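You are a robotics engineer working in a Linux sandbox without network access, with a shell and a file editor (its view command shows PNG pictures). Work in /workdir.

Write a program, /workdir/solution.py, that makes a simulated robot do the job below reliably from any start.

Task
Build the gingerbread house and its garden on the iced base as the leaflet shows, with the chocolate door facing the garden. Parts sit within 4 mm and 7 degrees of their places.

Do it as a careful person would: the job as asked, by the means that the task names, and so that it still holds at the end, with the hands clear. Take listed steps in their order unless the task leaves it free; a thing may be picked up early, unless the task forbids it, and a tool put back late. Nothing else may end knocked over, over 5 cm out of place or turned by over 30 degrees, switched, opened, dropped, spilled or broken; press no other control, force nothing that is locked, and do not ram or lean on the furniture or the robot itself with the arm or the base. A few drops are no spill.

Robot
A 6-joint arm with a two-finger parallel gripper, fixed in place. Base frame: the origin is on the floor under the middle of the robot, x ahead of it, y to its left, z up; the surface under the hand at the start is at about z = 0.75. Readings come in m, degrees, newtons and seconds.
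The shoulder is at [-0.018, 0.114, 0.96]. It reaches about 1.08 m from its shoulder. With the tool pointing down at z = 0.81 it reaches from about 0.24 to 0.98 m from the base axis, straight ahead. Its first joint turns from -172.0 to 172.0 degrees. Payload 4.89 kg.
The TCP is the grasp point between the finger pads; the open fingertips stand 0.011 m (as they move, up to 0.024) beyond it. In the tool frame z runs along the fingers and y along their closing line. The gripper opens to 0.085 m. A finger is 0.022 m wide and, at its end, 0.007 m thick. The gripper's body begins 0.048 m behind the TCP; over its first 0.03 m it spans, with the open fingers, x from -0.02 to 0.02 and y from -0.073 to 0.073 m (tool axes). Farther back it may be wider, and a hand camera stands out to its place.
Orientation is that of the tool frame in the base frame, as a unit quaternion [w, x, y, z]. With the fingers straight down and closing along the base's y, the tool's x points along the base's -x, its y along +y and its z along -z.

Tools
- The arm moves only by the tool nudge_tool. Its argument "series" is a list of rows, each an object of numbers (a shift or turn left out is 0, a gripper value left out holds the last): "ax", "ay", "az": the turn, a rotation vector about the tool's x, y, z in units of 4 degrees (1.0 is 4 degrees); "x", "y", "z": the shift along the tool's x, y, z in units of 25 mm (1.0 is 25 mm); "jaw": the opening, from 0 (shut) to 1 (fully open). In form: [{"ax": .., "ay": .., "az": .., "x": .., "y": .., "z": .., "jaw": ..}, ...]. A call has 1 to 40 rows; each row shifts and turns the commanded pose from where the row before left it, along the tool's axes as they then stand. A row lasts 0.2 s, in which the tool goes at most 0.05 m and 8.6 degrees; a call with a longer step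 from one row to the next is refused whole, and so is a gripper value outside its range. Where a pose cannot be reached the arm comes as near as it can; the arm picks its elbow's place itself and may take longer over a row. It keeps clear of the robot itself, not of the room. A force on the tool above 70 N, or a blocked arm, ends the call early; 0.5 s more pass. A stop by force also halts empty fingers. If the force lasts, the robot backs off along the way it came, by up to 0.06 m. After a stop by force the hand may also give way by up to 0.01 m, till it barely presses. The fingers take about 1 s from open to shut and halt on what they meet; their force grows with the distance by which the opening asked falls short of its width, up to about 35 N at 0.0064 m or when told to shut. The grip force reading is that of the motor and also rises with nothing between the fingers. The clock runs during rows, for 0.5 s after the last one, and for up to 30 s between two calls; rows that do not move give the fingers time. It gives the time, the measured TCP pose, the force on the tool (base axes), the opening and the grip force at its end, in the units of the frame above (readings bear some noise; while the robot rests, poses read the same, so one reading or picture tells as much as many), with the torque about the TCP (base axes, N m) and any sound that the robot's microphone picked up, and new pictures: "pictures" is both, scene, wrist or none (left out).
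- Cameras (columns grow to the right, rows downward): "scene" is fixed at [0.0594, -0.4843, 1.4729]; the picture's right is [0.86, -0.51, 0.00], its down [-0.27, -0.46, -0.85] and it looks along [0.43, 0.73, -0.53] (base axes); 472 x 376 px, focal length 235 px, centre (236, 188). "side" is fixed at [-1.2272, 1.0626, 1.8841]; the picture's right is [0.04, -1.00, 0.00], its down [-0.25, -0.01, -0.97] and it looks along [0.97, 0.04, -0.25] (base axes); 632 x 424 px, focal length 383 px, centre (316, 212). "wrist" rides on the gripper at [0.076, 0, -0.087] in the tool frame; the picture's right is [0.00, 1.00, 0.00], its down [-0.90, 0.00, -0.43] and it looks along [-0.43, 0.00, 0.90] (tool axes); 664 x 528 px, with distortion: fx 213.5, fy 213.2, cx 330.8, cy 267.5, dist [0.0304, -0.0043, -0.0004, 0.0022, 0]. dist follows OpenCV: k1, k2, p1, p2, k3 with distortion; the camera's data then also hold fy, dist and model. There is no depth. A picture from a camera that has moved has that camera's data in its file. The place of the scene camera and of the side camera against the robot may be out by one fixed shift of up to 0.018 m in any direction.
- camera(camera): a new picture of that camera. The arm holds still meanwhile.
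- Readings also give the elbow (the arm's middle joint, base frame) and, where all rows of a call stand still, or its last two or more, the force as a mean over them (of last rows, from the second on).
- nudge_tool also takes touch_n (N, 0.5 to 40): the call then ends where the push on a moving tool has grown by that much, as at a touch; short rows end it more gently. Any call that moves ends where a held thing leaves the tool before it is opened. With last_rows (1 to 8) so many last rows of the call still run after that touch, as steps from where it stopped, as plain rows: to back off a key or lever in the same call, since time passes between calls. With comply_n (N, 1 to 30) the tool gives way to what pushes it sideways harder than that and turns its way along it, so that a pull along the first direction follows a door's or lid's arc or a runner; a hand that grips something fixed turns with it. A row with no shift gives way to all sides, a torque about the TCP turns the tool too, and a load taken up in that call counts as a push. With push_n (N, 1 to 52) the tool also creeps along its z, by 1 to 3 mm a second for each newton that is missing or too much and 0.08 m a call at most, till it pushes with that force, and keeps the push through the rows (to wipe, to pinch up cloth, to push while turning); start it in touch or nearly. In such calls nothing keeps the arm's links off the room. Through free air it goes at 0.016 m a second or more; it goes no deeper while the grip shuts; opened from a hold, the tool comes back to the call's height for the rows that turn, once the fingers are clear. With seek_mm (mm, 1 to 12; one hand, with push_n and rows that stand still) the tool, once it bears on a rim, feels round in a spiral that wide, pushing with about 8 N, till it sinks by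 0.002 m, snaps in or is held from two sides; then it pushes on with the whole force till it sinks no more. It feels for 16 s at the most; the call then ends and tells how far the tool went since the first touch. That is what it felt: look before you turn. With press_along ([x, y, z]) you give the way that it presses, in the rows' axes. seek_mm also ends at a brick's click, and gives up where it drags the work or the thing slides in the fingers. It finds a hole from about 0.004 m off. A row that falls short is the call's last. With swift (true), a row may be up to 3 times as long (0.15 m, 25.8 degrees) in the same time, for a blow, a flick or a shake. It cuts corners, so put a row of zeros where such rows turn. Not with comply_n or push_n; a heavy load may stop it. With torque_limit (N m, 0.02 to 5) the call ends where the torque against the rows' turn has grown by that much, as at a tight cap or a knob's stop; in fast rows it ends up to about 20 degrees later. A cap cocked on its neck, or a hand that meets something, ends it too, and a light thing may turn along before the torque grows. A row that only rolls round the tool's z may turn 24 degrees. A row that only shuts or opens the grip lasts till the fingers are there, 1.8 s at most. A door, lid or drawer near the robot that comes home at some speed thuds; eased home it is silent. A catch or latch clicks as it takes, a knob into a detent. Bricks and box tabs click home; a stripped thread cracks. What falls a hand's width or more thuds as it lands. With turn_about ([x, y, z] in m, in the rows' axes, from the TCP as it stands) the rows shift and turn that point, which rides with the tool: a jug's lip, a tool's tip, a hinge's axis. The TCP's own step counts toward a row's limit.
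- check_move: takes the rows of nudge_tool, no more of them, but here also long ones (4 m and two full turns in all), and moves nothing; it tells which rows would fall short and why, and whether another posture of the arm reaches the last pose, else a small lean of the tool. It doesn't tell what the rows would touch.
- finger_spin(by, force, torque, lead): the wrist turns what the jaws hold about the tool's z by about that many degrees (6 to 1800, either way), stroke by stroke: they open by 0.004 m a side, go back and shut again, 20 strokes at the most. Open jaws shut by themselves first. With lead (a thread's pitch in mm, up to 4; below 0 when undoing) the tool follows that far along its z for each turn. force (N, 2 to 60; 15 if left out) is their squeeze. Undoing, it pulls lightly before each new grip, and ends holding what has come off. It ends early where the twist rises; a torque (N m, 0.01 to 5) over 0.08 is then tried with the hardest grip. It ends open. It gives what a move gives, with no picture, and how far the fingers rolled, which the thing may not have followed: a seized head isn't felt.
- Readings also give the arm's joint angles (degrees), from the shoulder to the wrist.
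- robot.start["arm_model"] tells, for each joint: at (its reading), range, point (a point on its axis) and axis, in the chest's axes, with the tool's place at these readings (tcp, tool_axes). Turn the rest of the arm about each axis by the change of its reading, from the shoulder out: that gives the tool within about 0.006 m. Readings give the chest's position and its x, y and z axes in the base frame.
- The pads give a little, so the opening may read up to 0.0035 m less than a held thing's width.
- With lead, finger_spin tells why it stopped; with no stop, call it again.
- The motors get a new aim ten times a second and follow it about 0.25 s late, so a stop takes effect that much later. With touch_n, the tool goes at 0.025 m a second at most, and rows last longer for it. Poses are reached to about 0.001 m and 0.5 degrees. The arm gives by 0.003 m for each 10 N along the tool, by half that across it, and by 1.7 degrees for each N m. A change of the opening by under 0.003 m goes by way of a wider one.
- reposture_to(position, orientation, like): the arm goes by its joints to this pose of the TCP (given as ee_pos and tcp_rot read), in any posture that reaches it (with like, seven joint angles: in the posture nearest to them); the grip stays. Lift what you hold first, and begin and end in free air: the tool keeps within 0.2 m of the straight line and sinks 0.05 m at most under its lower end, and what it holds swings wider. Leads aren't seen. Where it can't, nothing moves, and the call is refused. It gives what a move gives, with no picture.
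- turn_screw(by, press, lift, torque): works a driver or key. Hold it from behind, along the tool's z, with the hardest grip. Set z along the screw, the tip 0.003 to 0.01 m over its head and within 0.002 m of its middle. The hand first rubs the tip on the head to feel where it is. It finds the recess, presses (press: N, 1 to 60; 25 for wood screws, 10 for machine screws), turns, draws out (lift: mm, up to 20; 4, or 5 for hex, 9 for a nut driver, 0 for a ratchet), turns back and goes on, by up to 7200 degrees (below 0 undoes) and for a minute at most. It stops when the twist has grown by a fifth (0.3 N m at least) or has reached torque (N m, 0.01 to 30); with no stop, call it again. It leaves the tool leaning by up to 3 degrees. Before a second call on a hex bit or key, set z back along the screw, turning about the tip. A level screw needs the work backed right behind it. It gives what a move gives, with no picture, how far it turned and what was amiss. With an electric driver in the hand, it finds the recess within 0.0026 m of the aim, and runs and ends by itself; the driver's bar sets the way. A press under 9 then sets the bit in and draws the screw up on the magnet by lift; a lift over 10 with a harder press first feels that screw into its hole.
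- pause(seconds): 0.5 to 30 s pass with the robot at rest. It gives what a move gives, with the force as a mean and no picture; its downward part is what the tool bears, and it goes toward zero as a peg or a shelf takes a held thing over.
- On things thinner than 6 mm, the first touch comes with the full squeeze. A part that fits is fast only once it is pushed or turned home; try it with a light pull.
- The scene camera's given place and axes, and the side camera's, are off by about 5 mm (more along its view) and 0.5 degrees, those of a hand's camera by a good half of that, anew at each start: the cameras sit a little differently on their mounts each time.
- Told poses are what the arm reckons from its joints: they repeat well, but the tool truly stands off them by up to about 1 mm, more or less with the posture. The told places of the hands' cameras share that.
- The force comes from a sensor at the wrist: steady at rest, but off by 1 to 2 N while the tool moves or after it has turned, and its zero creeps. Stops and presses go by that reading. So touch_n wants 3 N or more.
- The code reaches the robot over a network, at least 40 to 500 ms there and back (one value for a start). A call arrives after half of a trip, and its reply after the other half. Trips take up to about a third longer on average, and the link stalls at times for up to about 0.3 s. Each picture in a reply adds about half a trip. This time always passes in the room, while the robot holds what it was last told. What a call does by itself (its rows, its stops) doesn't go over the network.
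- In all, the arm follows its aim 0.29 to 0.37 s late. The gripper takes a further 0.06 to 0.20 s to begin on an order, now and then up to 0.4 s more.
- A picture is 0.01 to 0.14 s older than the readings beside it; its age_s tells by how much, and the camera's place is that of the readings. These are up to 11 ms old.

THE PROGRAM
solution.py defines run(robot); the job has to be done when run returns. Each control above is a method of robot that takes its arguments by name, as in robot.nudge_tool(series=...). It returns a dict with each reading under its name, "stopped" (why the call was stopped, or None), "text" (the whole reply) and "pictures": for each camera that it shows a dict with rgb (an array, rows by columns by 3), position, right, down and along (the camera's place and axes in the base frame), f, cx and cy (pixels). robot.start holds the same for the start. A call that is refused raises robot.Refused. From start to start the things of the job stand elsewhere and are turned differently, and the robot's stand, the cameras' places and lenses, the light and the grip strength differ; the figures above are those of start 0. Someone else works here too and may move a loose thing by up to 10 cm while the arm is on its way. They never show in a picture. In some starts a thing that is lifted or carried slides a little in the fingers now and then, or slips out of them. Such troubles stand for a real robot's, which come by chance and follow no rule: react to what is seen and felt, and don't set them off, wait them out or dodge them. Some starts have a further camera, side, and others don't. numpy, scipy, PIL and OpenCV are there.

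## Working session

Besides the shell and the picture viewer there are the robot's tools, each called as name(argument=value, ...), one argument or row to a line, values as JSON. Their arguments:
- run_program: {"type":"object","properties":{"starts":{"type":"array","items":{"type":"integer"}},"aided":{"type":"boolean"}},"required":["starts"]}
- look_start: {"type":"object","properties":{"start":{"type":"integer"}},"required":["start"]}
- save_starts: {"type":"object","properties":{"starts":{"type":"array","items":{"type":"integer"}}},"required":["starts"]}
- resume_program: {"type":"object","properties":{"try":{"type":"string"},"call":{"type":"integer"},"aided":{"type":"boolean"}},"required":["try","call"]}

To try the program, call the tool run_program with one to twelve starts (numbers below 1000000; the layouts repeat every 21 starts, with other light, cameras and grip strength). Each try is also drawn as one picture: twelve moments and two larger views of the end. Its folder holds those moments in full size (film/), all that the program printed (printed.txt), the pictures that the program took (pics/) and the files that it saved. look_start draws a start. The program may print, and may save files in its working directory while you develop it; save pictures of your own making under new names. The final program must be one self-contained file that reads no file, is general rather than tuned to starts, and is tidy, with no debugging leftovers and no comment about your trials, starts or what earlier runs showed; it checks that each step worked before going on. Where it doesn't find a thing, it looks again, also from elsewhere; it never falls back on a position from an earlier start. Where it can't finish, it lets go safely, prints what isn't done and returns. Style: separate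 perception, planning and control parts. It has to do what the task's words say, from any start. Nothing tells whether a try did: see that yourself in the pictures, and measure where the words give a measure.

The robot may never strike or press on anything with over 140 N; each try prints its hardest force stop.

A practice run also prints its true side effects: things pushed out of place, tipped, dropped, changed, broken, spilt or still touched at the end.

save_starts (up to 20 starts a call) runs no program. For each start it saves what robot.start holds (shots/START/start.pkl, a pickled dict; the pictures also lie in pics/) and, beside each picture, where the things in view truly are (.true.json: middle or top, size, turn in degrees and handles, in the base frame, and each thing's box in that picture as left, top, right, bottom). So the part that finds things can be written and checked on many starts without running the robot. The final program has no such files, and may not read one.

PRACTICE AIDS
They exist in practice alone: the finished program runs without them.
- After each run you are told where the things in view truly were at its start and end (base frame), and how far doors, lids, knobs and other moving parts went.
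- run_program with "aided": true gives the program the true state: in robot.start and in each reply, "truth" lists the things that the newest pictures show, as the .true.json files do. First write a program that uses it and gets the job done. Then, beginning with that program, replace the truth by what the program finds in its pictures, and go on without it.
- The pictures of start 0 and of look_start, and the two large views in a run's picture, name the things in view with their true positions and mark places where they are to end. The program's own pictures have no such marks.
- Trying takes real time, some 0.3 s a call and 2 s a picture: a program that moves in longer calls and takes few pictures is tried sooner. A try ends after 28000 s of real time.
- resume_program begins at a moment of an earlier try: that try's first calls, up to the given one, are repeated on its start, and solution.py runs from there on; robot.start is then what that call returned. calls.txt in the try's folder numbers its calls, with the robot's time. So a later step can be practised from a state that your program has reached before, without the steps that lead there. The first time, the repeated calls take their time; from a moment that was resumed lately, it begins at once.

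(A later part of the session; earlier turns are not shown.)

run_program(
  starts=[100,101,102,103,104,105],
  aided=true,
)

```text
start 100: the program ran to its end; ended at 1027 s after 296 calls; force stops 0; side effects: none; picture: runs/033_start100/film.png
truly, at the start (base frame, m): gingerbread wall middle [0.516, 0.495, 0.794], turned -135.0 degrees; door gable middle [0.448, 0.563, 0.808], turned -135.0 degrees; roof panel middle [0.389, 0.389, 0.772], turned 135.0 degrees; biscuit tree middle [0.771, 0.24, 0.799], turned -135.0 degrees; biscuit fence middle [0.838, 0.173, 0.78], turned -135.0 degrees; cake pop middle [0.67, 0.181, 0.766], turned 6.0 degrees; gingerbread wall middle [0.484, 0.527, 0.794], turned -135.0 degrees; plain gable middle [0.414, 0.598, 0.808], turned -135.0 degrees; roof panel middle [0.301, 0.477, 0.772], turned 135.0 degrees; biscuit tree middle [0.803, 0.209, 0.799], turned -135.0 degrees; biscuit fence middle [0.87, 0.141, 0.78], turned -135.0 degrees; cake pop middle [0.563, 0.125, 0.765], turned 79.0 degrees; candy stick middle [0.689, 0.06, 0.77], turned 45.0 degrees; iced base middle [0.605, 0.329, 0.767], turned -45.0 degrees; grey pastry board middle [0.59, 0.315, 0.761], turned -45.0 degrees
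truly, at the end (base frame, m): gingerbread wall middle [0.663, 0.327, 0.801], turned -135.0 degrees; door gable middle [0.462, 0.313, 0.781], turned -28.0 degrees; roof panel middle [0.363, 0.4, 0.772], turned 128.0 degrees; biscuit tree middle [0.771, 0.24, 0.799], turned -135.0 degrees; biscuit fence middle [0.838, 0.173, 0.78], turned -135.0 degrees; cake pop middle [0.67, 0.181, 0.766], turned 6.0 degrees; gingerbread wall middle [0.602, 0.388, 0.801], turned -135.0 degrees; plain gable middle [0.414, 0.598, 0.808], turned -135.0 degrees; roof panel middle [0.3, 0.478, 0.772], turned 135.0 degrees; biscuit tree middle [0.803, 0.209, 0.799], turned -135.0 degrees; biscuit fence middle [0.87, 0.141, 0.78], turned -135.0 degrees; cake pop middle [0.562, 0.125, 0.765], turned 79.0 degrees; candy stick middle [0.689, 0.06, 0.77], turned 45.0 degrees; iced base middle [0.605, 0.329, 0.767], turned -45.0 degrees; grey pastry board middle [0.59, 0.315, 0.761], turned -45.0 degrees; gingerbread leaflet middle [0.802, 0.577, 0.883], turned -48.0 degrees
failed 2 it would not go into its place

start 101: the program ran to its end; ended at 550 s after 198 calls; force stops 0; side effects: none; picture: runs/033_start101/film.png
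truly, at the start (base frame, m): gingerbread wall middle [0.587, 0.424, 0.794], turned -135.0 degrees; door gable middle [0.519, 0.492, 0.808], turned -135.0 degrees; roof panel middle [0.46, 0.318, 0.772], turned 135.0 degrees; biscuit tree middle [0.841, 0.17, 0.799], turned -135.0 degrees; gingerbread wall middle [0.555, 0.456, 0.794], turned -135.0 degrees; plain gable middle [0.484, 0.527, 0.808], turned -135.0 degrees; roof panel middle [0.371, 0.407, 0.772], turned 135.0 degrees; biscuit fence middle [0.94, 0.071, 0.78], turned -135.0 degrees; candy stick middle [0.76, -0.011, 0.77], turned 45.0 degrees
truly, at the end (base frame, m): gingerbread wall middle [0.734, 0.256, 0.801], turned -135.0 degrees; door gable middle [0.672, 0.255, 0.826], turned -45.0 degrees; roof panel middle [0.736, 0.253, 0.859], turned 135.0 degrees; biscuit tree middle [0.841, 0.17, 0.799], turned -135.0 degrees; biscuit fence middle [0.909, 0.103, 0.78], turned -135.0 degrees; cake pop middle [0.746, 0.098, 0.766], turned 112.0 degrees; gingerbread wall middle [0.673, 0.317, 0.801], turned -135.0 degrees; plain gable middle [0.734, 0.317, 0.826], turned 135.0 degrees; roof panel middle [0.671, 0.319, 0.859], turned 135.0 degrees; biscuit tree middle [0.873, 0.138, 0.799], turned -135.0 degrees; biscuit fence middle [0.94, 0.071, 0.78], turned -135.0 degrees; cake pop middle [0.838, 0.025, 0.791], turned 135.0 degrees; candy stick middle [0.712, 0.245, 0.867], turned -6.0 degrees; iced base middle [0.675, 0.258, 0.767], turned -45.0 degrees; grey pastry board middle [0.661, 0.244, 0.761], turned -45.0 degrees; gingerbread leaflet middle [0.885, 0.47, 0.883], turned -48.0 degrees
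failed 6 there is no room to grip it

start 102: the program ran to its end; ended at 964 s after 314 calls; force stops 0; side effects: none; picture: runs/033_start102/film.png
truly, at the start (base frame, m): gingerbread wall middle [0.375, 0.424, 0.794], turned -135.0 degrees; door gable middle [0.307, 0.493, 0.808], turned -135.0 degrees; roof panel middle [0.247, 0.318, 0.772], turned 135.0 degrees; biscuit tree middle [0.629, 0.17, 0.799], turned -135.0 degrees; biscuit fence middle [0.697, 0.103, 0.78], turned -135.0 degrees; cake pop middle [0.42, 0.056, 0.765], turned 131.0 degrees; gingerbread wall middle [0.343, 0.456, 0.794], turned -135.0 degrees; plain gable middle [0.272, 0.527, 0.808], turned -135.0 degrees; roof panel middle [0.159, 0.407, 0.772], turned 135.0 degrees; biscuit tree middle [0.661, 0.138, 0.799], turned -135.0 degrees; biscuit fence middle [0.728, 0.071, 0.78], turned -135.0 degrees; cake pop middle [0.662, 0.213, 0.766], turned -138.0 degrees; candy stick middle [0.548, -0.011, 0.77], turned 45.0 degrees; iced base middle [0.463, 0.258, 0.767], turned -45.0 degrees; grey pastry board middle [0.449, 0.244, 0.761], turned -45.0 degrees; gingerbread leaflet middle [0.663, 0.488, 0.883], turned -46.0 degrees
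truly, at the end (base frame, m): gingerbread wall middle [0.522, 0.256, 0.801], turned -135.0 degrees; door gable middle [0.288, 0.365, 0.773], turned -67.0 degrees; roof panel middle [0.247, 0.318, 0.772], turned 135.0 degrees; biscuit tree middle [0.629, 0.17, 0.799], turned -135.0 degrees; biscuit fence middle [0.697, 0.103, 0.78], turned -135.0 degrees; cake pop middle [0.42, 0.054, 0.765], turned 132.0 degrees; gingerbread wall middle [0.462, 0.317, 0.801], turned -135.0 degrees; plain gable middle [0.272, 0.527, 0.808], turned -135.0 degrees; roof panel middle [0.159, 0.407, 0.772], turned 135.0 degrees; biscuit tree middle [0.661, 0.138, 0.799], turned -135.0 degrees; biscuit fence middle [0.728, 0.071, 0.78], turned -135.0 degrees; cake pop middle [0.662, 0.213, 0.766], turned -138.0 degrees; candy stick middle [0.548, -0.011, 0.77], turned 45.0 degrees; iced base middle [0.464, 0.258, 0.767], turned -45.0 degrees; grey pastry board middle [0.449, 0.244, 0.761], turned -45.0 degrees; gingerbread leaflet middle [0.663, 0.488, 0.883], turned -46.0 degrees
failed 2 it would not go into its place

start 103: the program ran to its end; ended at 595 s after 209 calls; force stops 0; side effects: none; picture: runs/033_start103/film.png
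truly, at the start (base frame, m): gingerbread wall middle [0.445, 0.424, 0.794], turned -135.0 degrees; door gable middle [0.377, 0.492, 0.808], turned -135.0 degrees; roof panel middle [0.318, 0.318, 0.772], turned 135.0 degrees; biscuit tree middle [0.7, 0.17, 0.799], turned -135.0 degrees; biscuit fence middle [0.767, 0.103, 0.78], turned -135.0 degrees; cake pop middle [0.594, 0.088, 0.766], turned -123.0 degrees; gingerbread wall middle [0.414, 0.456, 0.794], turned -135.0 degrees; plain gable middle [0.343, 0.527, 0.808], turned -135.0 degrees; roof panel middle [0.23, 0.407, 0.772], turned 135.0 degrees; biscuit tree middle [0.732, 0.138, 0.799], turned -135.0 degrees; biscuit fence middle [0.799, 0.071, 0.78], turned -135.0 degrees; cake pop middle [0.537, 0.018, 0.766], turned -174.0 degrees; candy stick middle [0.619, -0.011, 0.77], turned 45.0 degrees
truly, at the end (base frame, m): gingerbread wall middle [0.592, 0.256, 0.801], turned -135.0 degrees; door gable middle [0.531, 0.255, 0.826], turned -45.0 degrees; roof panel middle [0.595, 0.254, 0.859], turned 135.0 degrees; biscuit tree middle [0.7, 0.17, 0.799], turned -135.0 degrees; biscuit fence middle [0.767, 0.103, 0.78], turned -135.0 degrees; cake pop middle [0.597, 0.074, 0.766], turned -125.0 degrees; gingerbread wall middle [0.531, 0.316, 0.801], turned -135.0 degrees; plain gable middle [0.592, 0.317, 0.826], turned 135.0 degrees; roof panel middle [0.529, 0.319, 0.859], turned 135.0 degrees; biscuit tree middle [0.732, 0.138, 0.799], turned -135.0 degrees; biscuit fence middle [0.799, 0.071, 0.78], turned -135.0 degrees; cake pop middle [0.537, 0.018, 0.766], turned -174.0 degrees; candy stick middle [0.561, 0.286, 0.884], turned 135.0 degrees; iced base middle [0.534, 0.258, 0.767], turned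 -45.0 degrees; grey pastry board middle [0.52, 0.244, 0.761], turned -45.0 degrees; gingerbread leaflet middle [0.741, 0.473, 0.883], turned -37.0 degrees

start 104: the program ran to its end; ended at 681 s after 235 calls; force stops 0; side effects: none; picture: runs/033_start104/film.png
truly, at the start (base frame, m): gingerbread wall middle [0.339, 0.46, 0.794], turned -135.0 degrees; door gable middle [0.271, 0.528, 0.808], turned -135.0 degrees; roof panel middle [0.212, 0.354, 0.772], turned 135.0 degrees; biscuit tree middle [0.594, 0.205, 0.799], turned -135.0 degrees; biscuit fence middle [0.661, 0.138, 0.78], turned -135.0 degrees; cake pop middle [0.523, 0.118, 0.766], turned 165.0 degrees; gingerbread wall middle [0.308, 0.491, 0.794], turned -135.0 degrees; plain gable middle [0.237, 0.562, 0.808], turned -135.0 degrees; roof panel middle [0.124, 0.442, 0.772], turned 135.0 degrees; biscuit tree middle [0.626, 0.173, 0.799], turned -135.0 degrees; biscuit fence middle [0.693, 0.106, 0.78], turned -135.0 degrees; cake pop middle [0.351, 0.103, 0.763], turned 87.0 degrees; candy stick middle [0.513, 0.025, 0.77], turned 45.0 degrees; iced base middle [0.428, 0.293, 0.767], turned -45.0 degrees; grey pastry board middle [0.414, 0.279, 0.761], turned -45.0 degrees; gingerbread leaflet middle [0.595, 0.547, 0.883], turned -50.0 degrees
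truly, at the end (base frame, m): gingerbread wall middle [0.486, 0.291, 0.801], turned -135.0 degrees; door gable middle [0.425, 0.29, 0.826], turned -45.0 degrees; roof panel middle [0.489, 0.289, 0.859], turned 135.0 degrees; biscuit tree middle [0.594, 0.205, 0.799], turned -135.0 degrees; biscuit fence middle [0.661, 0.138, 0.78], turned -135.0 degrees; cake pop middle [0.524, 0.117, 0.766], turned 165.0 degrees; gingerbread wall middle [0.426, 0.352, 0.801], turned -135.0 degrees; plain gable middle [0.486, 0.352, 0.826], turned -45.0 degrees; roof panel middle [0.423, 0.354, 0.859], turned 135.0 degrees; biscuit tree middle [0.626, 0.173, 0.799], turned -135.0 degrees; biscuit fence middle [0.693, 0.106, 0.78], turned -135.0 degrees; cake pop middle [0.351, 0.104, 0.763], turned 86.0 degrees; candy stick middle [0.47, 0.288, 0.869], turned -44.0 degrees; iced base middle [0.428, 0.293, 0.767], turned -45.0 degrees; grey pastry board middle [0.414, 0.279, 0.761], turned -45.0 degrees; gingerbread leaflet middle [0.595, 0.547, 0.883], turned -50.0 degrees
failed 6 a candy stick was not found

start 105: the program ran to its end; ended at 509 s after 196 calls; force stops 0; side effects: none; picture: runs/033_start105/film.png
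truly, at the start (base frame, m): gingerbread wall middle [0.481, 0.389, 0.794], turned -135.0 degrees; door gable middle [0.413, 0.457, 0.808], turned -135.0 degrees; roof panel middle [0.354, 0.283, 0.772], turned 135.0 degrees; biscuit tree middle [0.735, 0.134, 0.799], turned -135.0 degrees; biscuit fence middle [0.803, 0.067, 0.78], turned -135.0 degrees; cake pop middle [0.686, 0.091, 0.766], turned -84.0 degrees; gingerbread wall middle [0.449, 0.421, 0.794], turned -135.0 degrees; plain gable middle [0.378, 0.491, 0.808], turned -135.0 degrees; roof panel middle [0.265, 0.371, 0.772], turned 135.0 degrees; biscuit tree middle [0.767, 0.103, 0.799], turned -135.0 degrees; biscuit fence middle [0.834, 0.035, 0.78], turned -135.0 degrees; cake pop middle [0.732, -0.011, 0.791], turned 135.0 degrees; candy stick middle [0.654, -0.046, 0.77], turned 45.0 degrees; grey pastry board middle [0.555, 0.209, 0.761], turned -45.0 degrees; iced base middle [0.569, 0.223, 0.767], turned -45.0 degrees
truly, at the end (base frame, m): gingerbread wall middle [0.628, 0.22, 0.801], turned -135.0 degrees; door gable middle [0.565, 0.219, 0.826], turned -45.0 degrees; roof panel middle [0.503, 0.12, 0.79], turned 137.0 degrees; biscuit tree middle [0.735, 0.134, 0.799], turned -135.0 degrees; biscuit fence middle [0.803, 0.067, 0.78], turned -135.0 degrees; cake pop middle [0.686, 0.09, 0.766], turned -84.0 degrees; gingerbread wall middle [0.567, 0.281, 0.801], turned -135.0 degrees; plain gable middle [0.628, 0.282, 0.826], turned 135.0 degrees; roof panel middle [0.265, 0.371, 0.772], turned 135.0 degrees; biscuit tree middle [0.767, 0.103, 0.799], turned -135.0 degrees; biscuit fence middle [0.834, 0.035, 0.78], turned -135.0 degrees; cake pop middle [0.732, -0.011, 0.791],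 turned 135.0 degrees; candy stick middle [0.654, -0.046, 0.77], turned 45.0 degrees; iced base middle [0.569, 0.223, 0.767], turned -45.0 degrees; grey pastry board middle [0.555, 0.209, 0.761], turned -45.0 degrees; gingerbread leaflet middle [0.763, 0.476, 0.883], turned -41.0 degrees
failed 4 there is no room to grip it
```

```bash
cd /workdir; wc -l src/*.py; cat dev/build.sh; cat dev/brief.sh; cat dev/drop.sh; ls
```

```text
  253 src/10_geometry.py
  257 src/20_kit.py
  270 src/30_perception.py
  342 src/35_parts.py
  283 src/40_planning.py
  100 src/50_control.py
  382 src/60_job.py
   43 src/90_debug.py
 1930 total
#!/bin/bash
# build.sh            debug build;  build.sh final;  build.sh exp FILE (FILE redefines run)
cd /workdir/src
if [ "$1" = final ]; then cat [1-8]*.py | grep -v '^ *note(' > ../solution.py
elif [ "$1" = exp ]; then cat [1-8]*.py $2 9*.py > ../solution.py
else cat [1-9]*.py > ../solution.py; fi
python3 -m py_compile ../solution.py
#!/bin/bash
# brief.sh RUN [START]: one line a part, with troubles
for d in /workdir/runs/$(printf %03d $1)_start${2:-*}; do echo "## $d"; python3 - $d <<'P'
import sys,re
n=0; cur=''
for l in open(sys.argv[1]+'/log.txt'):
    l=l.rstrip()
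    if l.startswith('  #'):
        n=int(l.split()[0][1:])
        if 'left the tool' in l: cur+=f' L#{n}'
        if 'crash' in l: cur+=f' CRASH#{n}'
        if 'thud' in l: cur+=f' THUD#{n}'
    elif l.startswith('====='): print(cur); cur=l[6:]+f'#{n+1}:'
    elif l.startswith('fit'): cur+=' fit(%s,g%s%s)'%(re.search(r'\] ([\d.]+) grip',l)[1][:4],re.search(r'grip (\d+)',l)[1],'' if l.endswith('None') else 'D')
    elif l.startswith('   align'): cur+=' a'+l.split()[1]
    elif l.startswith('trouble') or l.startswith('TROUBLE'): cur+=f' [#{n} {l.split(" ",1)[1][:36]}]'
    elif l.startswith('search'): cur+=' search(%s)'%l.split()[-1][:4]
    elif l.startswith('door'): cur+=' door(%s)'%l.split()[-1][:4]
    elif l.startswith('   landing'): cur+=' land'
    elif l.startswith('   inspect'): cur+=' i'+l.split()[-1][:4]
    elif l.startswith('real time'): cur+=' | '+l[:32]
    elif l.startswith('Traceback'): cur+=' TRACEBACK'
print(cur)
P
done
#!/bin/bash
sed "s/__ONLY__/$1/; s/__DROP__/$2/" /workdir/dev/exp_drop.py > /tmp/exp.py; /workdir/dev/build.sh exp /tmp/exp.py
__pycache__
dev
log.txt
pics
runs
shots
solution.py
src
start0
```

```bash
cd /workdir; cat src/60_job.py
```

```text
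# ============================================================================================= job

SWEEP = [(0.2, -0.11), (0.17, 0.08), (0.02, -0.15), (-0.22, -0.11), (-0.22, 0.08), (0.32, -0.13), (0, 0.1), (-0.36, -0.05)]
OVERVIEW = hand(0, 0.02, 0.18, 90, -10), hand(-0.05, -0.09, 0.12, 90, 10), hand(0.05, -0.09, 0.12, 90, 10)


@dataclass
class Hold:
    """The part in the hand.  Its `pose` stays the one that it was taken from."""
    part: Part
    plan: Plan
    held: np.ndarray     # its pose in the tool frame
    follow: Callable     # gives that pose anew from a shot, and how well the shot bears it out

    @property
    def square(self):
        """Whether it is a plate that is held by its faces."""
        return self.part.kind in PLATES and abs(self.plan.grip.tool[1, 1]) > 0.9

    @property
    def loose(self):
        """Whether it has moved too far in the fingers to be set into its place."""
        slide = shift(z=-12 * MM) @ self.held @ self.plan.grip.tool @ shift(z=12 * MM)
        distance, angle = apart(slide, np.eye(4))
        if self.part.kind is POP:
            (x, _, z), taken = self.held[:3, 3] / MM, inv(self.plan.grip.tool)[2, 3] / MM
            return abs(x) > 8 or z > max(fingertip(0.023) / MM - 4.5, taken + 1.5) or angle > 12
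        return distance > 8.5 * MM or angle > 8 or self.square and (abs(slide[0, 3]) > 3 * MM or angle > 1.5)


class Job:
    def __init__(self, robot):
        self.arm, self.parts = Arm(robot), leaflet()
        self.base, self.hold, self.door_found = np.eye(4), None, False

    def things(self, *but):
        but = [*but, self.hold and self.hold.part]
        return [(BASE, self.base), (FIXTURES, np.eye(4)),
                *[(part.kind.shape, part.pose) for part in self.parts if not part.missing and part not in but]]

    def planner(self, *but):
        return Planner(self.arm.kinematics, self.arm.rig.kit, self.things(*but))

    def travel(self, goal, opening):
        """Takes the empty hand past everything to the goal, and a picture there."""
        arm = self.arm
        route = self.planner().route(arm.pose, goal, round(max(arm.opening, opening), 3))
        if not arm.move(*route, stride=0.045, opening=opening, look=True):
            raise Trouble("the arm was stopped on its way")
        return arm.shot()

    def route_for(self, pose, clearance):
        arm, hold = self.arm, self.hold
        load = apply(hold.held, hold.part.kind.shape.skin)
        return self.planner().route(arm.pose, pose @ inv(hold.held), round(arm.opening, 3), load, clearance)

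    def carry(self, pose):
        """Takes the held part to this pose: low, slowly, and with a look at it every few centimetres."""
        hold, clearance = self.hold, 4.5 * MM
        for _ in range(6):
            held = hold.held
            for leg in legs(self.route_for(pose, clearance), 0.04 if hold.square else 0.1):
                arrived = self.arm.move(*leg, stride=0.012, touch_n=5, look=True)
                self.feel()
                if not arrived or hold.held is not held:
                    break
            else:
                return
            clearance += 3 * MM * (hold.held is held)
        raise Trouble("it could not be carried there")

    def look(self, view):
        return self.travel(self.planner().viewpoint(view), 0.04)

    # ------------------------------------------------------------------------------------- finding

    def find_base(self):
        """Finds the iced base and calibrates the camera on it."""
        arm = self.arm
        sweep = [hand(*apply(turn(z=way), [reach, 0, BASE_HEIGHT + 0.3]), way, 15)
                 for reach in (0.48, 0.38) for way in (25, -15, 60)]
        for view in [None, *sweep]:
            if view is not None:
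                arm.move(inv(arm.rig.kit) @ view, look=True)
            base, score = spot_base(arm.shot())
            note("spot", score)
            if score < 0.65:
                continue
            arm.rig.kit = arm.rig.kit @ base
            arm.move(raised(hand(0, 0.02, 0, 90, -15), arm.pose[2, 3]), hand(0, 0.02, 0.2, 90, -15), look=True)
            base, score = spot_base(arm.shot())
            note("spot", score)
            if score < 0.75:
                continue
            arm.rig.kit = arm.rig.kit @ base
            shots = []
            for close in (hand(0.05, -0.01, 0.11, 0, -10), hand(0, 0.04, 0.08, 90, -20), hand(0, -0.02, 0.12, 90, 20),
                          hand(-0.05, -0.01, 0.11, 180, -10)):
                arm.move(close, look=True)
                shots.append(arm.shot())
            rig, share = calibrate(shots, arm.rig)
            note("calibrate", six(rig.kit), six(inv(CAMERA_MOUNT) @ rig.mount), rig.gain, share)
            if share > 0.7:
                arm.rig = rig
                return
            arm.move(hand(0, 0, 0.3, 90))
        raise Hopeless("the iced base was not found")

    def follow_base(self, shot):
        """The base's pose in this shot, if it shows.  Where it has been pushed, the parts on it have gone along."""
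        load = [(self.hold.part.kind.shape, shot.tool @ self.hold.held)] if self.hold else []
        base, share = follow_base(shot, self.base, self.things()[1:] + load)
        note("   register", six(base), share)
        if share < 0.55:
            return None
        if np.dot(apart(base, self.base), [1, 2 * MM]) > 1.5 * MM:
            level = shift(*base[:2, 3]) @ turn(z=bearing(base[:3, 0]))
            for part in self.parts:
                if part.seated:
                    part.pose = level @ inv(self.base) @ part.pose
            self.base = level
        return base

    def search(self, part):
        """Looks for a missing part: first where it was last, then all over the board."""
        kind, rejected = part.kind, []
        height = max(0.09, kind.shape.size + 0.01)
        for x, y in [part.pose[:2, 3], *SWEEP] * 2:
            with suppress(Trouble):
                wide = self.look(hand(x, y + 0.02, max(height, 0.14), 90))
                for middle in spot_part(wide, kind, self.things()):
                    if sum(np.linalg.norm(middle - place) < 0.02 for place in rejected) >= 2:
                        continue
                    views = [(-0.05, 0.04, -10), (0.05, 0.04, -10), (0, -0.05, 5)]
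                    shots = [self.look(hand(middle[0] + dx, middle[1] + dy, height, 90, lean)) for dx, dy, lean in views]
                    pose, support = locate_part([wide, *shots], kind, middle, self.things())
                    note("search", kind.name, middle * 1000, six(pose), support)
                    if support > 0.6:
                        part.pose, part.missing = pose, False
                        self.door_found &= kind is not GABLE
                        return
                    rejected.append(middle)
        raise Hopeless(f"a {kind.name} was not found")

    def find_door(self, front):
        """Makes `front`, the gable for the garden's side, the one with the door, and its -y face the door's."""
        gables = [part for part in self.parts if part.kind is GABLE and not part.missing and stands(part.pose)]
        for back in (0.0, 0.03):
            for half, gable in product((180, 0), gables):
                pose = gable.pose @ turn(z=half)
                along = min((0, 180), key=lambda way: abs(wrap(bearing(pose[:3, 0]) + way - 90)))
                view = pose @ shift(y=-0.07) @ turn(z=along) @ hand(-0.035 - back, 0, 0.135, 0, 35)
                strength = door_strength(self.look(view), pose, self.things(gable))
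                note("door", strength)
                if strength > 0.5:
                    gable.pose, front.pose = front.pose, pose
                    self.door_found = True
                    return
        front.missing = True
        raise Trouble("its door was not found")

    # ------------------------------------------------------------------------------------ one part

    def approach(self, part):
        """Hovers over the part till it is seen right under the hand; gives the plan for taking it."""
        kind = part.kind
        for _ in range(4):
            plan = self.planner(part).take(part, [self.base @ seat for seat in part.seats])
            shot = self.travel(withdrawn(part.pose @ plan.grip.tool, 0.055), plan.opening)
            pose, support = confirm(shot, kind, part.pose, self.things(part))
            note("fit", kind.name, six(pose), six(inv(part.pose) @ pose), support, "grip", kind.grips.index(plan.grip), plan.opening, plan.cost, None if plan.rest is None else six(plan.rest))
            if support < 0.55:
                break
            (distance, angle), part.pose = apart(pose, part.pose), pose
            if distance < 4 * MM and angle < 6:
                return plan
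        part.missing = True
        raise Trouble("it is not where it was")

    def pick(self, part, plan):
        arm, kind, grasp = self.arm, part.kind, part.pose @ plan.grip.tool
        arm.move(withdrawn(grasp, 48 * MM))
        arm.move(grasp, stride=0.005, touch_n=4)
        if apart(arm.pose, grasp)[0] > 3 * MM or not arm.squeeze(plan.grip.pinch):
            part.failed.append(plan.grip)
            arm.grip(plan.opening)
            arm.move(withdrawn(grasp, 0.055), stride=0.012)
            raise Trouble("the fingers did not get hold of it")
        shot = arm.shot()
        off = inv(shot.tool) @ grasp
        held = step([off[0, 3] / MM, 0, off[2, 3] / MM, 0, rotvec(off)[1], 0]) @ inv(plan.grip.tool)
        follow = partial(follow_pop, self.things()[:2]) if kind is POP else Tracing(shot, kind, held).follow
        self.hold = Hold(part, plan, held, follow)
        up = part.pose[:3, 2] if part.pose[2, 2] > 0.7 else np.array([0, 0, 1])
        arm.move(shift(*up * 14 * MM) @ grasp, stride=0.005, look=True)
        self.feel()

    def watch(self):
        """Follows the carried part where it has slid in the fingers; tells whether it is seen in them."""
        arm, hold = self.arm, self.hold
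        hold.held, support = hold.follow(arm.shot(), hold.held)
        arm.lost &= support < 0.6
        return support > 0.4 and not arm.lost

    def feel(self):
        if not self.watch() or self.hold.loose:
            raise Trouble("it has slipped in the fingers")

    def place(self, part):
        """Sets the carried part into its place, feeling about for it if it does not go in at once."""
        arm, hold, kind = self.arm, self.hold, part.kind
        seats = [self.base @ seat for seat in part.seats]
        seat = inv(self.base) @ self.planner().seat(seats, hold.held, hold.plan.grip.pinch.opening(7))
        self.carry(self.base @ seat @ shift(z=(kind.lead_in + 5) * MM))
        for count in range(4):
            base = self.follow_base(arm.shot())
            if base is None:
                raise Trouble("the base is not where it was")
            above = base @ seat @ shift(*nudge(count and part.misses) * kind.leeway * MM, (kind.lead_in + 2.5) * MM)
            arm.align(above @ inv(hold.held), apply(hold.held, kind.feet), -above[:3, 2])
            if self.insert(base @ seat):
                return self.let_go(base @ seat)
            part.misses += 1
            arm.move(above @ shift(z=4 * MM) @ inv(hold.held), stride=0.01, look=True)
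            self.feel()
        raise Trouble("it does not go into its place")

    def insert(self, goal):
        """Lowers the carried part into its place, a short way at first; tells whether it went in or fell there."""
        arm, hold, kind = self.arm, self.hold, self.hold.part.kind
        start = kind.lead_in + 2.5
        for high, low in pairwise([start, start - 7, 0.3] if start > 9 else [start, 0.3]):
            arm.advance(goal[:3, 2] * (low - high) * MM, stride=0.0015 if high - low < 20 else 0.003, touch_n=5, look=True)
            seen = self.watch()
            if arm.lost:
                break
            errors = (apply(inv(goal) @ arm.pose @ hold.held, kind.feet) - kind.feet) / MM
            note("   seated", six(inv(goal) @ arm.pose @ hold.held), errors.ravel(), seen)
            if not seen or errors[:, 2].max() > low + 2.2 or np.abs(errors[:, :2]).max() > 2.5 + kind.leeway:
                return False
        return True

    def let_go(self, pose):
        """Opens the fingers on the carried part, which is at this pose, and leaves it.

        They only ease off at first, so that they stop it if it starts to tip."""
        hold, self.hold = self.hold, None
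        hold.part.pose = pose
        for play in (2.5, 7):
            self.arm.grip(hold.plan.grip.pinch.opening(play))
        self.arm.move(withdrawn(self.arm.pose, 0.055), stride=0.012, look=True)

    def set_down(self, pose, beyond=MM):
        """Lowers the carried part gently from a little above this pose till it rests, and lets go."""
        arm, aim = self.arm, pose @ self.hold.plan.grip.tool
        arm.move(raised(aim, arm.pose[2, 3]), stride=0.005, touch_n=5)
        for touch in (3, 5):
            if arm.pose[2, 3] > aim[2, 3] + 2 * MM:
                arm.move(shift(z=-beyond) @ aim, stride=0.002, touch_n=touch)
        self.let_go(pose)

    def free_hand(self):
        """Sets the carried part down safely, however it hangs in the fingers.  If it has gone, it counts as missing."""
        arm, hold, part, plan = self.arm, self.hold, self.hold.part, self.hold.plan
        hold.held = inv(plan.grip.tool)
        here = arm.pose @ hold.held
        try:
            if arm.lost:
                raise Trouble("it is gone")
            if np.dot(apart(raised(part.pose, here[2, 3]), here), [1, MM]) < 4 * MM:
                return self.set_down(part.pose)
            pose, beyond = (part.pose if plan.rest is None else plan.rest), MM
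            if hold.square and plan.rest is None:
                pose, beyond = self.planner().landing(part.kind, here, plan.grip), 6 * MM
            note("   landing", six(pose))
            if not arm.move(*self.route_for(shift(z=0.025) @ pose, 0.025), stride=0.012, touch_n=8):
                raise Trouble("it could not be carried there")
            self.set_down(pose, beyond)
        except Trouble as trouble:
            note("trouble again:", trouble)
            if not arm.lost:
                lowest = apply(arm.pose @ hold.held, part.kind.shape.skin)[:, 2].min()
                arm.advance([0, 0, BOARD - lowest], stride=0.003, touch_n=3)
            part.missing = True
            self.let_go(arm.pose @ hold.held)

    def sits(self, part):
        """Whether the part is thought to be in its place.  A pop has to stand upright, or it sags further."""
        seats = [self.base @ seat for seat in part.seats]
        if part.kind is POP:
            off = (part.pose - seats[0])[:3, 3] / MM
            return np.linalg.norm(off[:2]) < 1.8 + 0.5 * part.settings and abs(off[2]) < 2.5
        middle = part.kind.shape.middle
        return any(distance < 3 * MM and angle < 5 for distance, angle in (apart(seat @ middle, part.pose @ middle) for seat in seats))

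    def inspect(self, part, shots):
        """Looks at a part that has been let go in its place; it counts as missing if the shots do not show it there."""
        kind = part.kind
        for scale in (1, 3):
            slack = scale * np.array([1.5, 1.5, 0.3, 0.01, 0.01, 0.01] if kind is POP else [0.7] * 6)
            pose, support = fit(shots, SET_BALL if kind is POP else kind, part.pose, slack, self.things(part))
            note("   inspect", kind.name, six(inv(part.pose) @ pose), support)
            if support > 0.6:
                part.pose = pose
                break
        part.seated = support > 0.6 and self.sits(part)
        part.missing = not part.seated

    def install(self, part):
        """Gets one part into its place, from wherever it is or comes to be."""
        for count in range(20):
            try:
                if count:
                    self.follow_base(self.look(hand(*self.base[:2, 3] + [0, -0.02], 0.19, 90, -10)))
                if part.missing:
                    self.search(part)
                if len(part.seats) == 1 and not self.door_found and stands(part.pose):
                    self.find_door(part)
                if self.sits(part):
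                    part.seated = True
                    return
                plan = self.approach(part)
                self.pick(part, plan)
                if plan.rest is not None:
                    self.carry(shift(z=0.008) @ plan.rest)
                    self.set_down(plan.rest)
                    continue
                self.place(part)
                part.settings += 1
                self.inspect(part, [self.arm.shot()])
                if part.seated:
                    return
            except Trouble as trouble:
                note("trouble:", trouble)
                if self.hold:
                    self.free_hand()
        raise Hopeless("it would not go into its place")

    def review(self):
        """Looks over the finished work.  The walls and gables are right if the roof on them is."""
        shots = [self.look(self.base @ view) for view in OVERVIEW]
        self.follow_base(shots[0])
        for part in self.parts:
            if part.kind not in (WALL, GABLE):
                self.inspect(part, shots)

    def build(self):
        self.find_base()
        for part in self.parts:
            if part.missing:
                self.search(part)
        for _ in range(3):
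            for part in self.parts:
                if not part.seated:
                    note("=====", part.kind.name)
                    self.install(part)
            note("===== review")
            self.review()
            if all(part.seated for part in self.parts):
                return
        raise Hopeless("the last look did not show every part in its place")

    def stand_clear(self):
        if self.hold:
            self.free_hand()
        self.arm.move(raised(self.arm.pose, 0.2), touch_n=8)


def run(robot):
    job = Job(robot)
    try:
        job.build()
    except (Trouble, Hopeless) as trouble:
        note("TROUBLE", trouble)
        left = [part.kind.name for part in job.parts if not part.seated]
        print(f"Stopped because {trouble}.  Not in place: {', '.join(left)}.")
    else:
        print("The house and its garden are built.")
    with suppress(Trouble):
        job.stand_clear()
```

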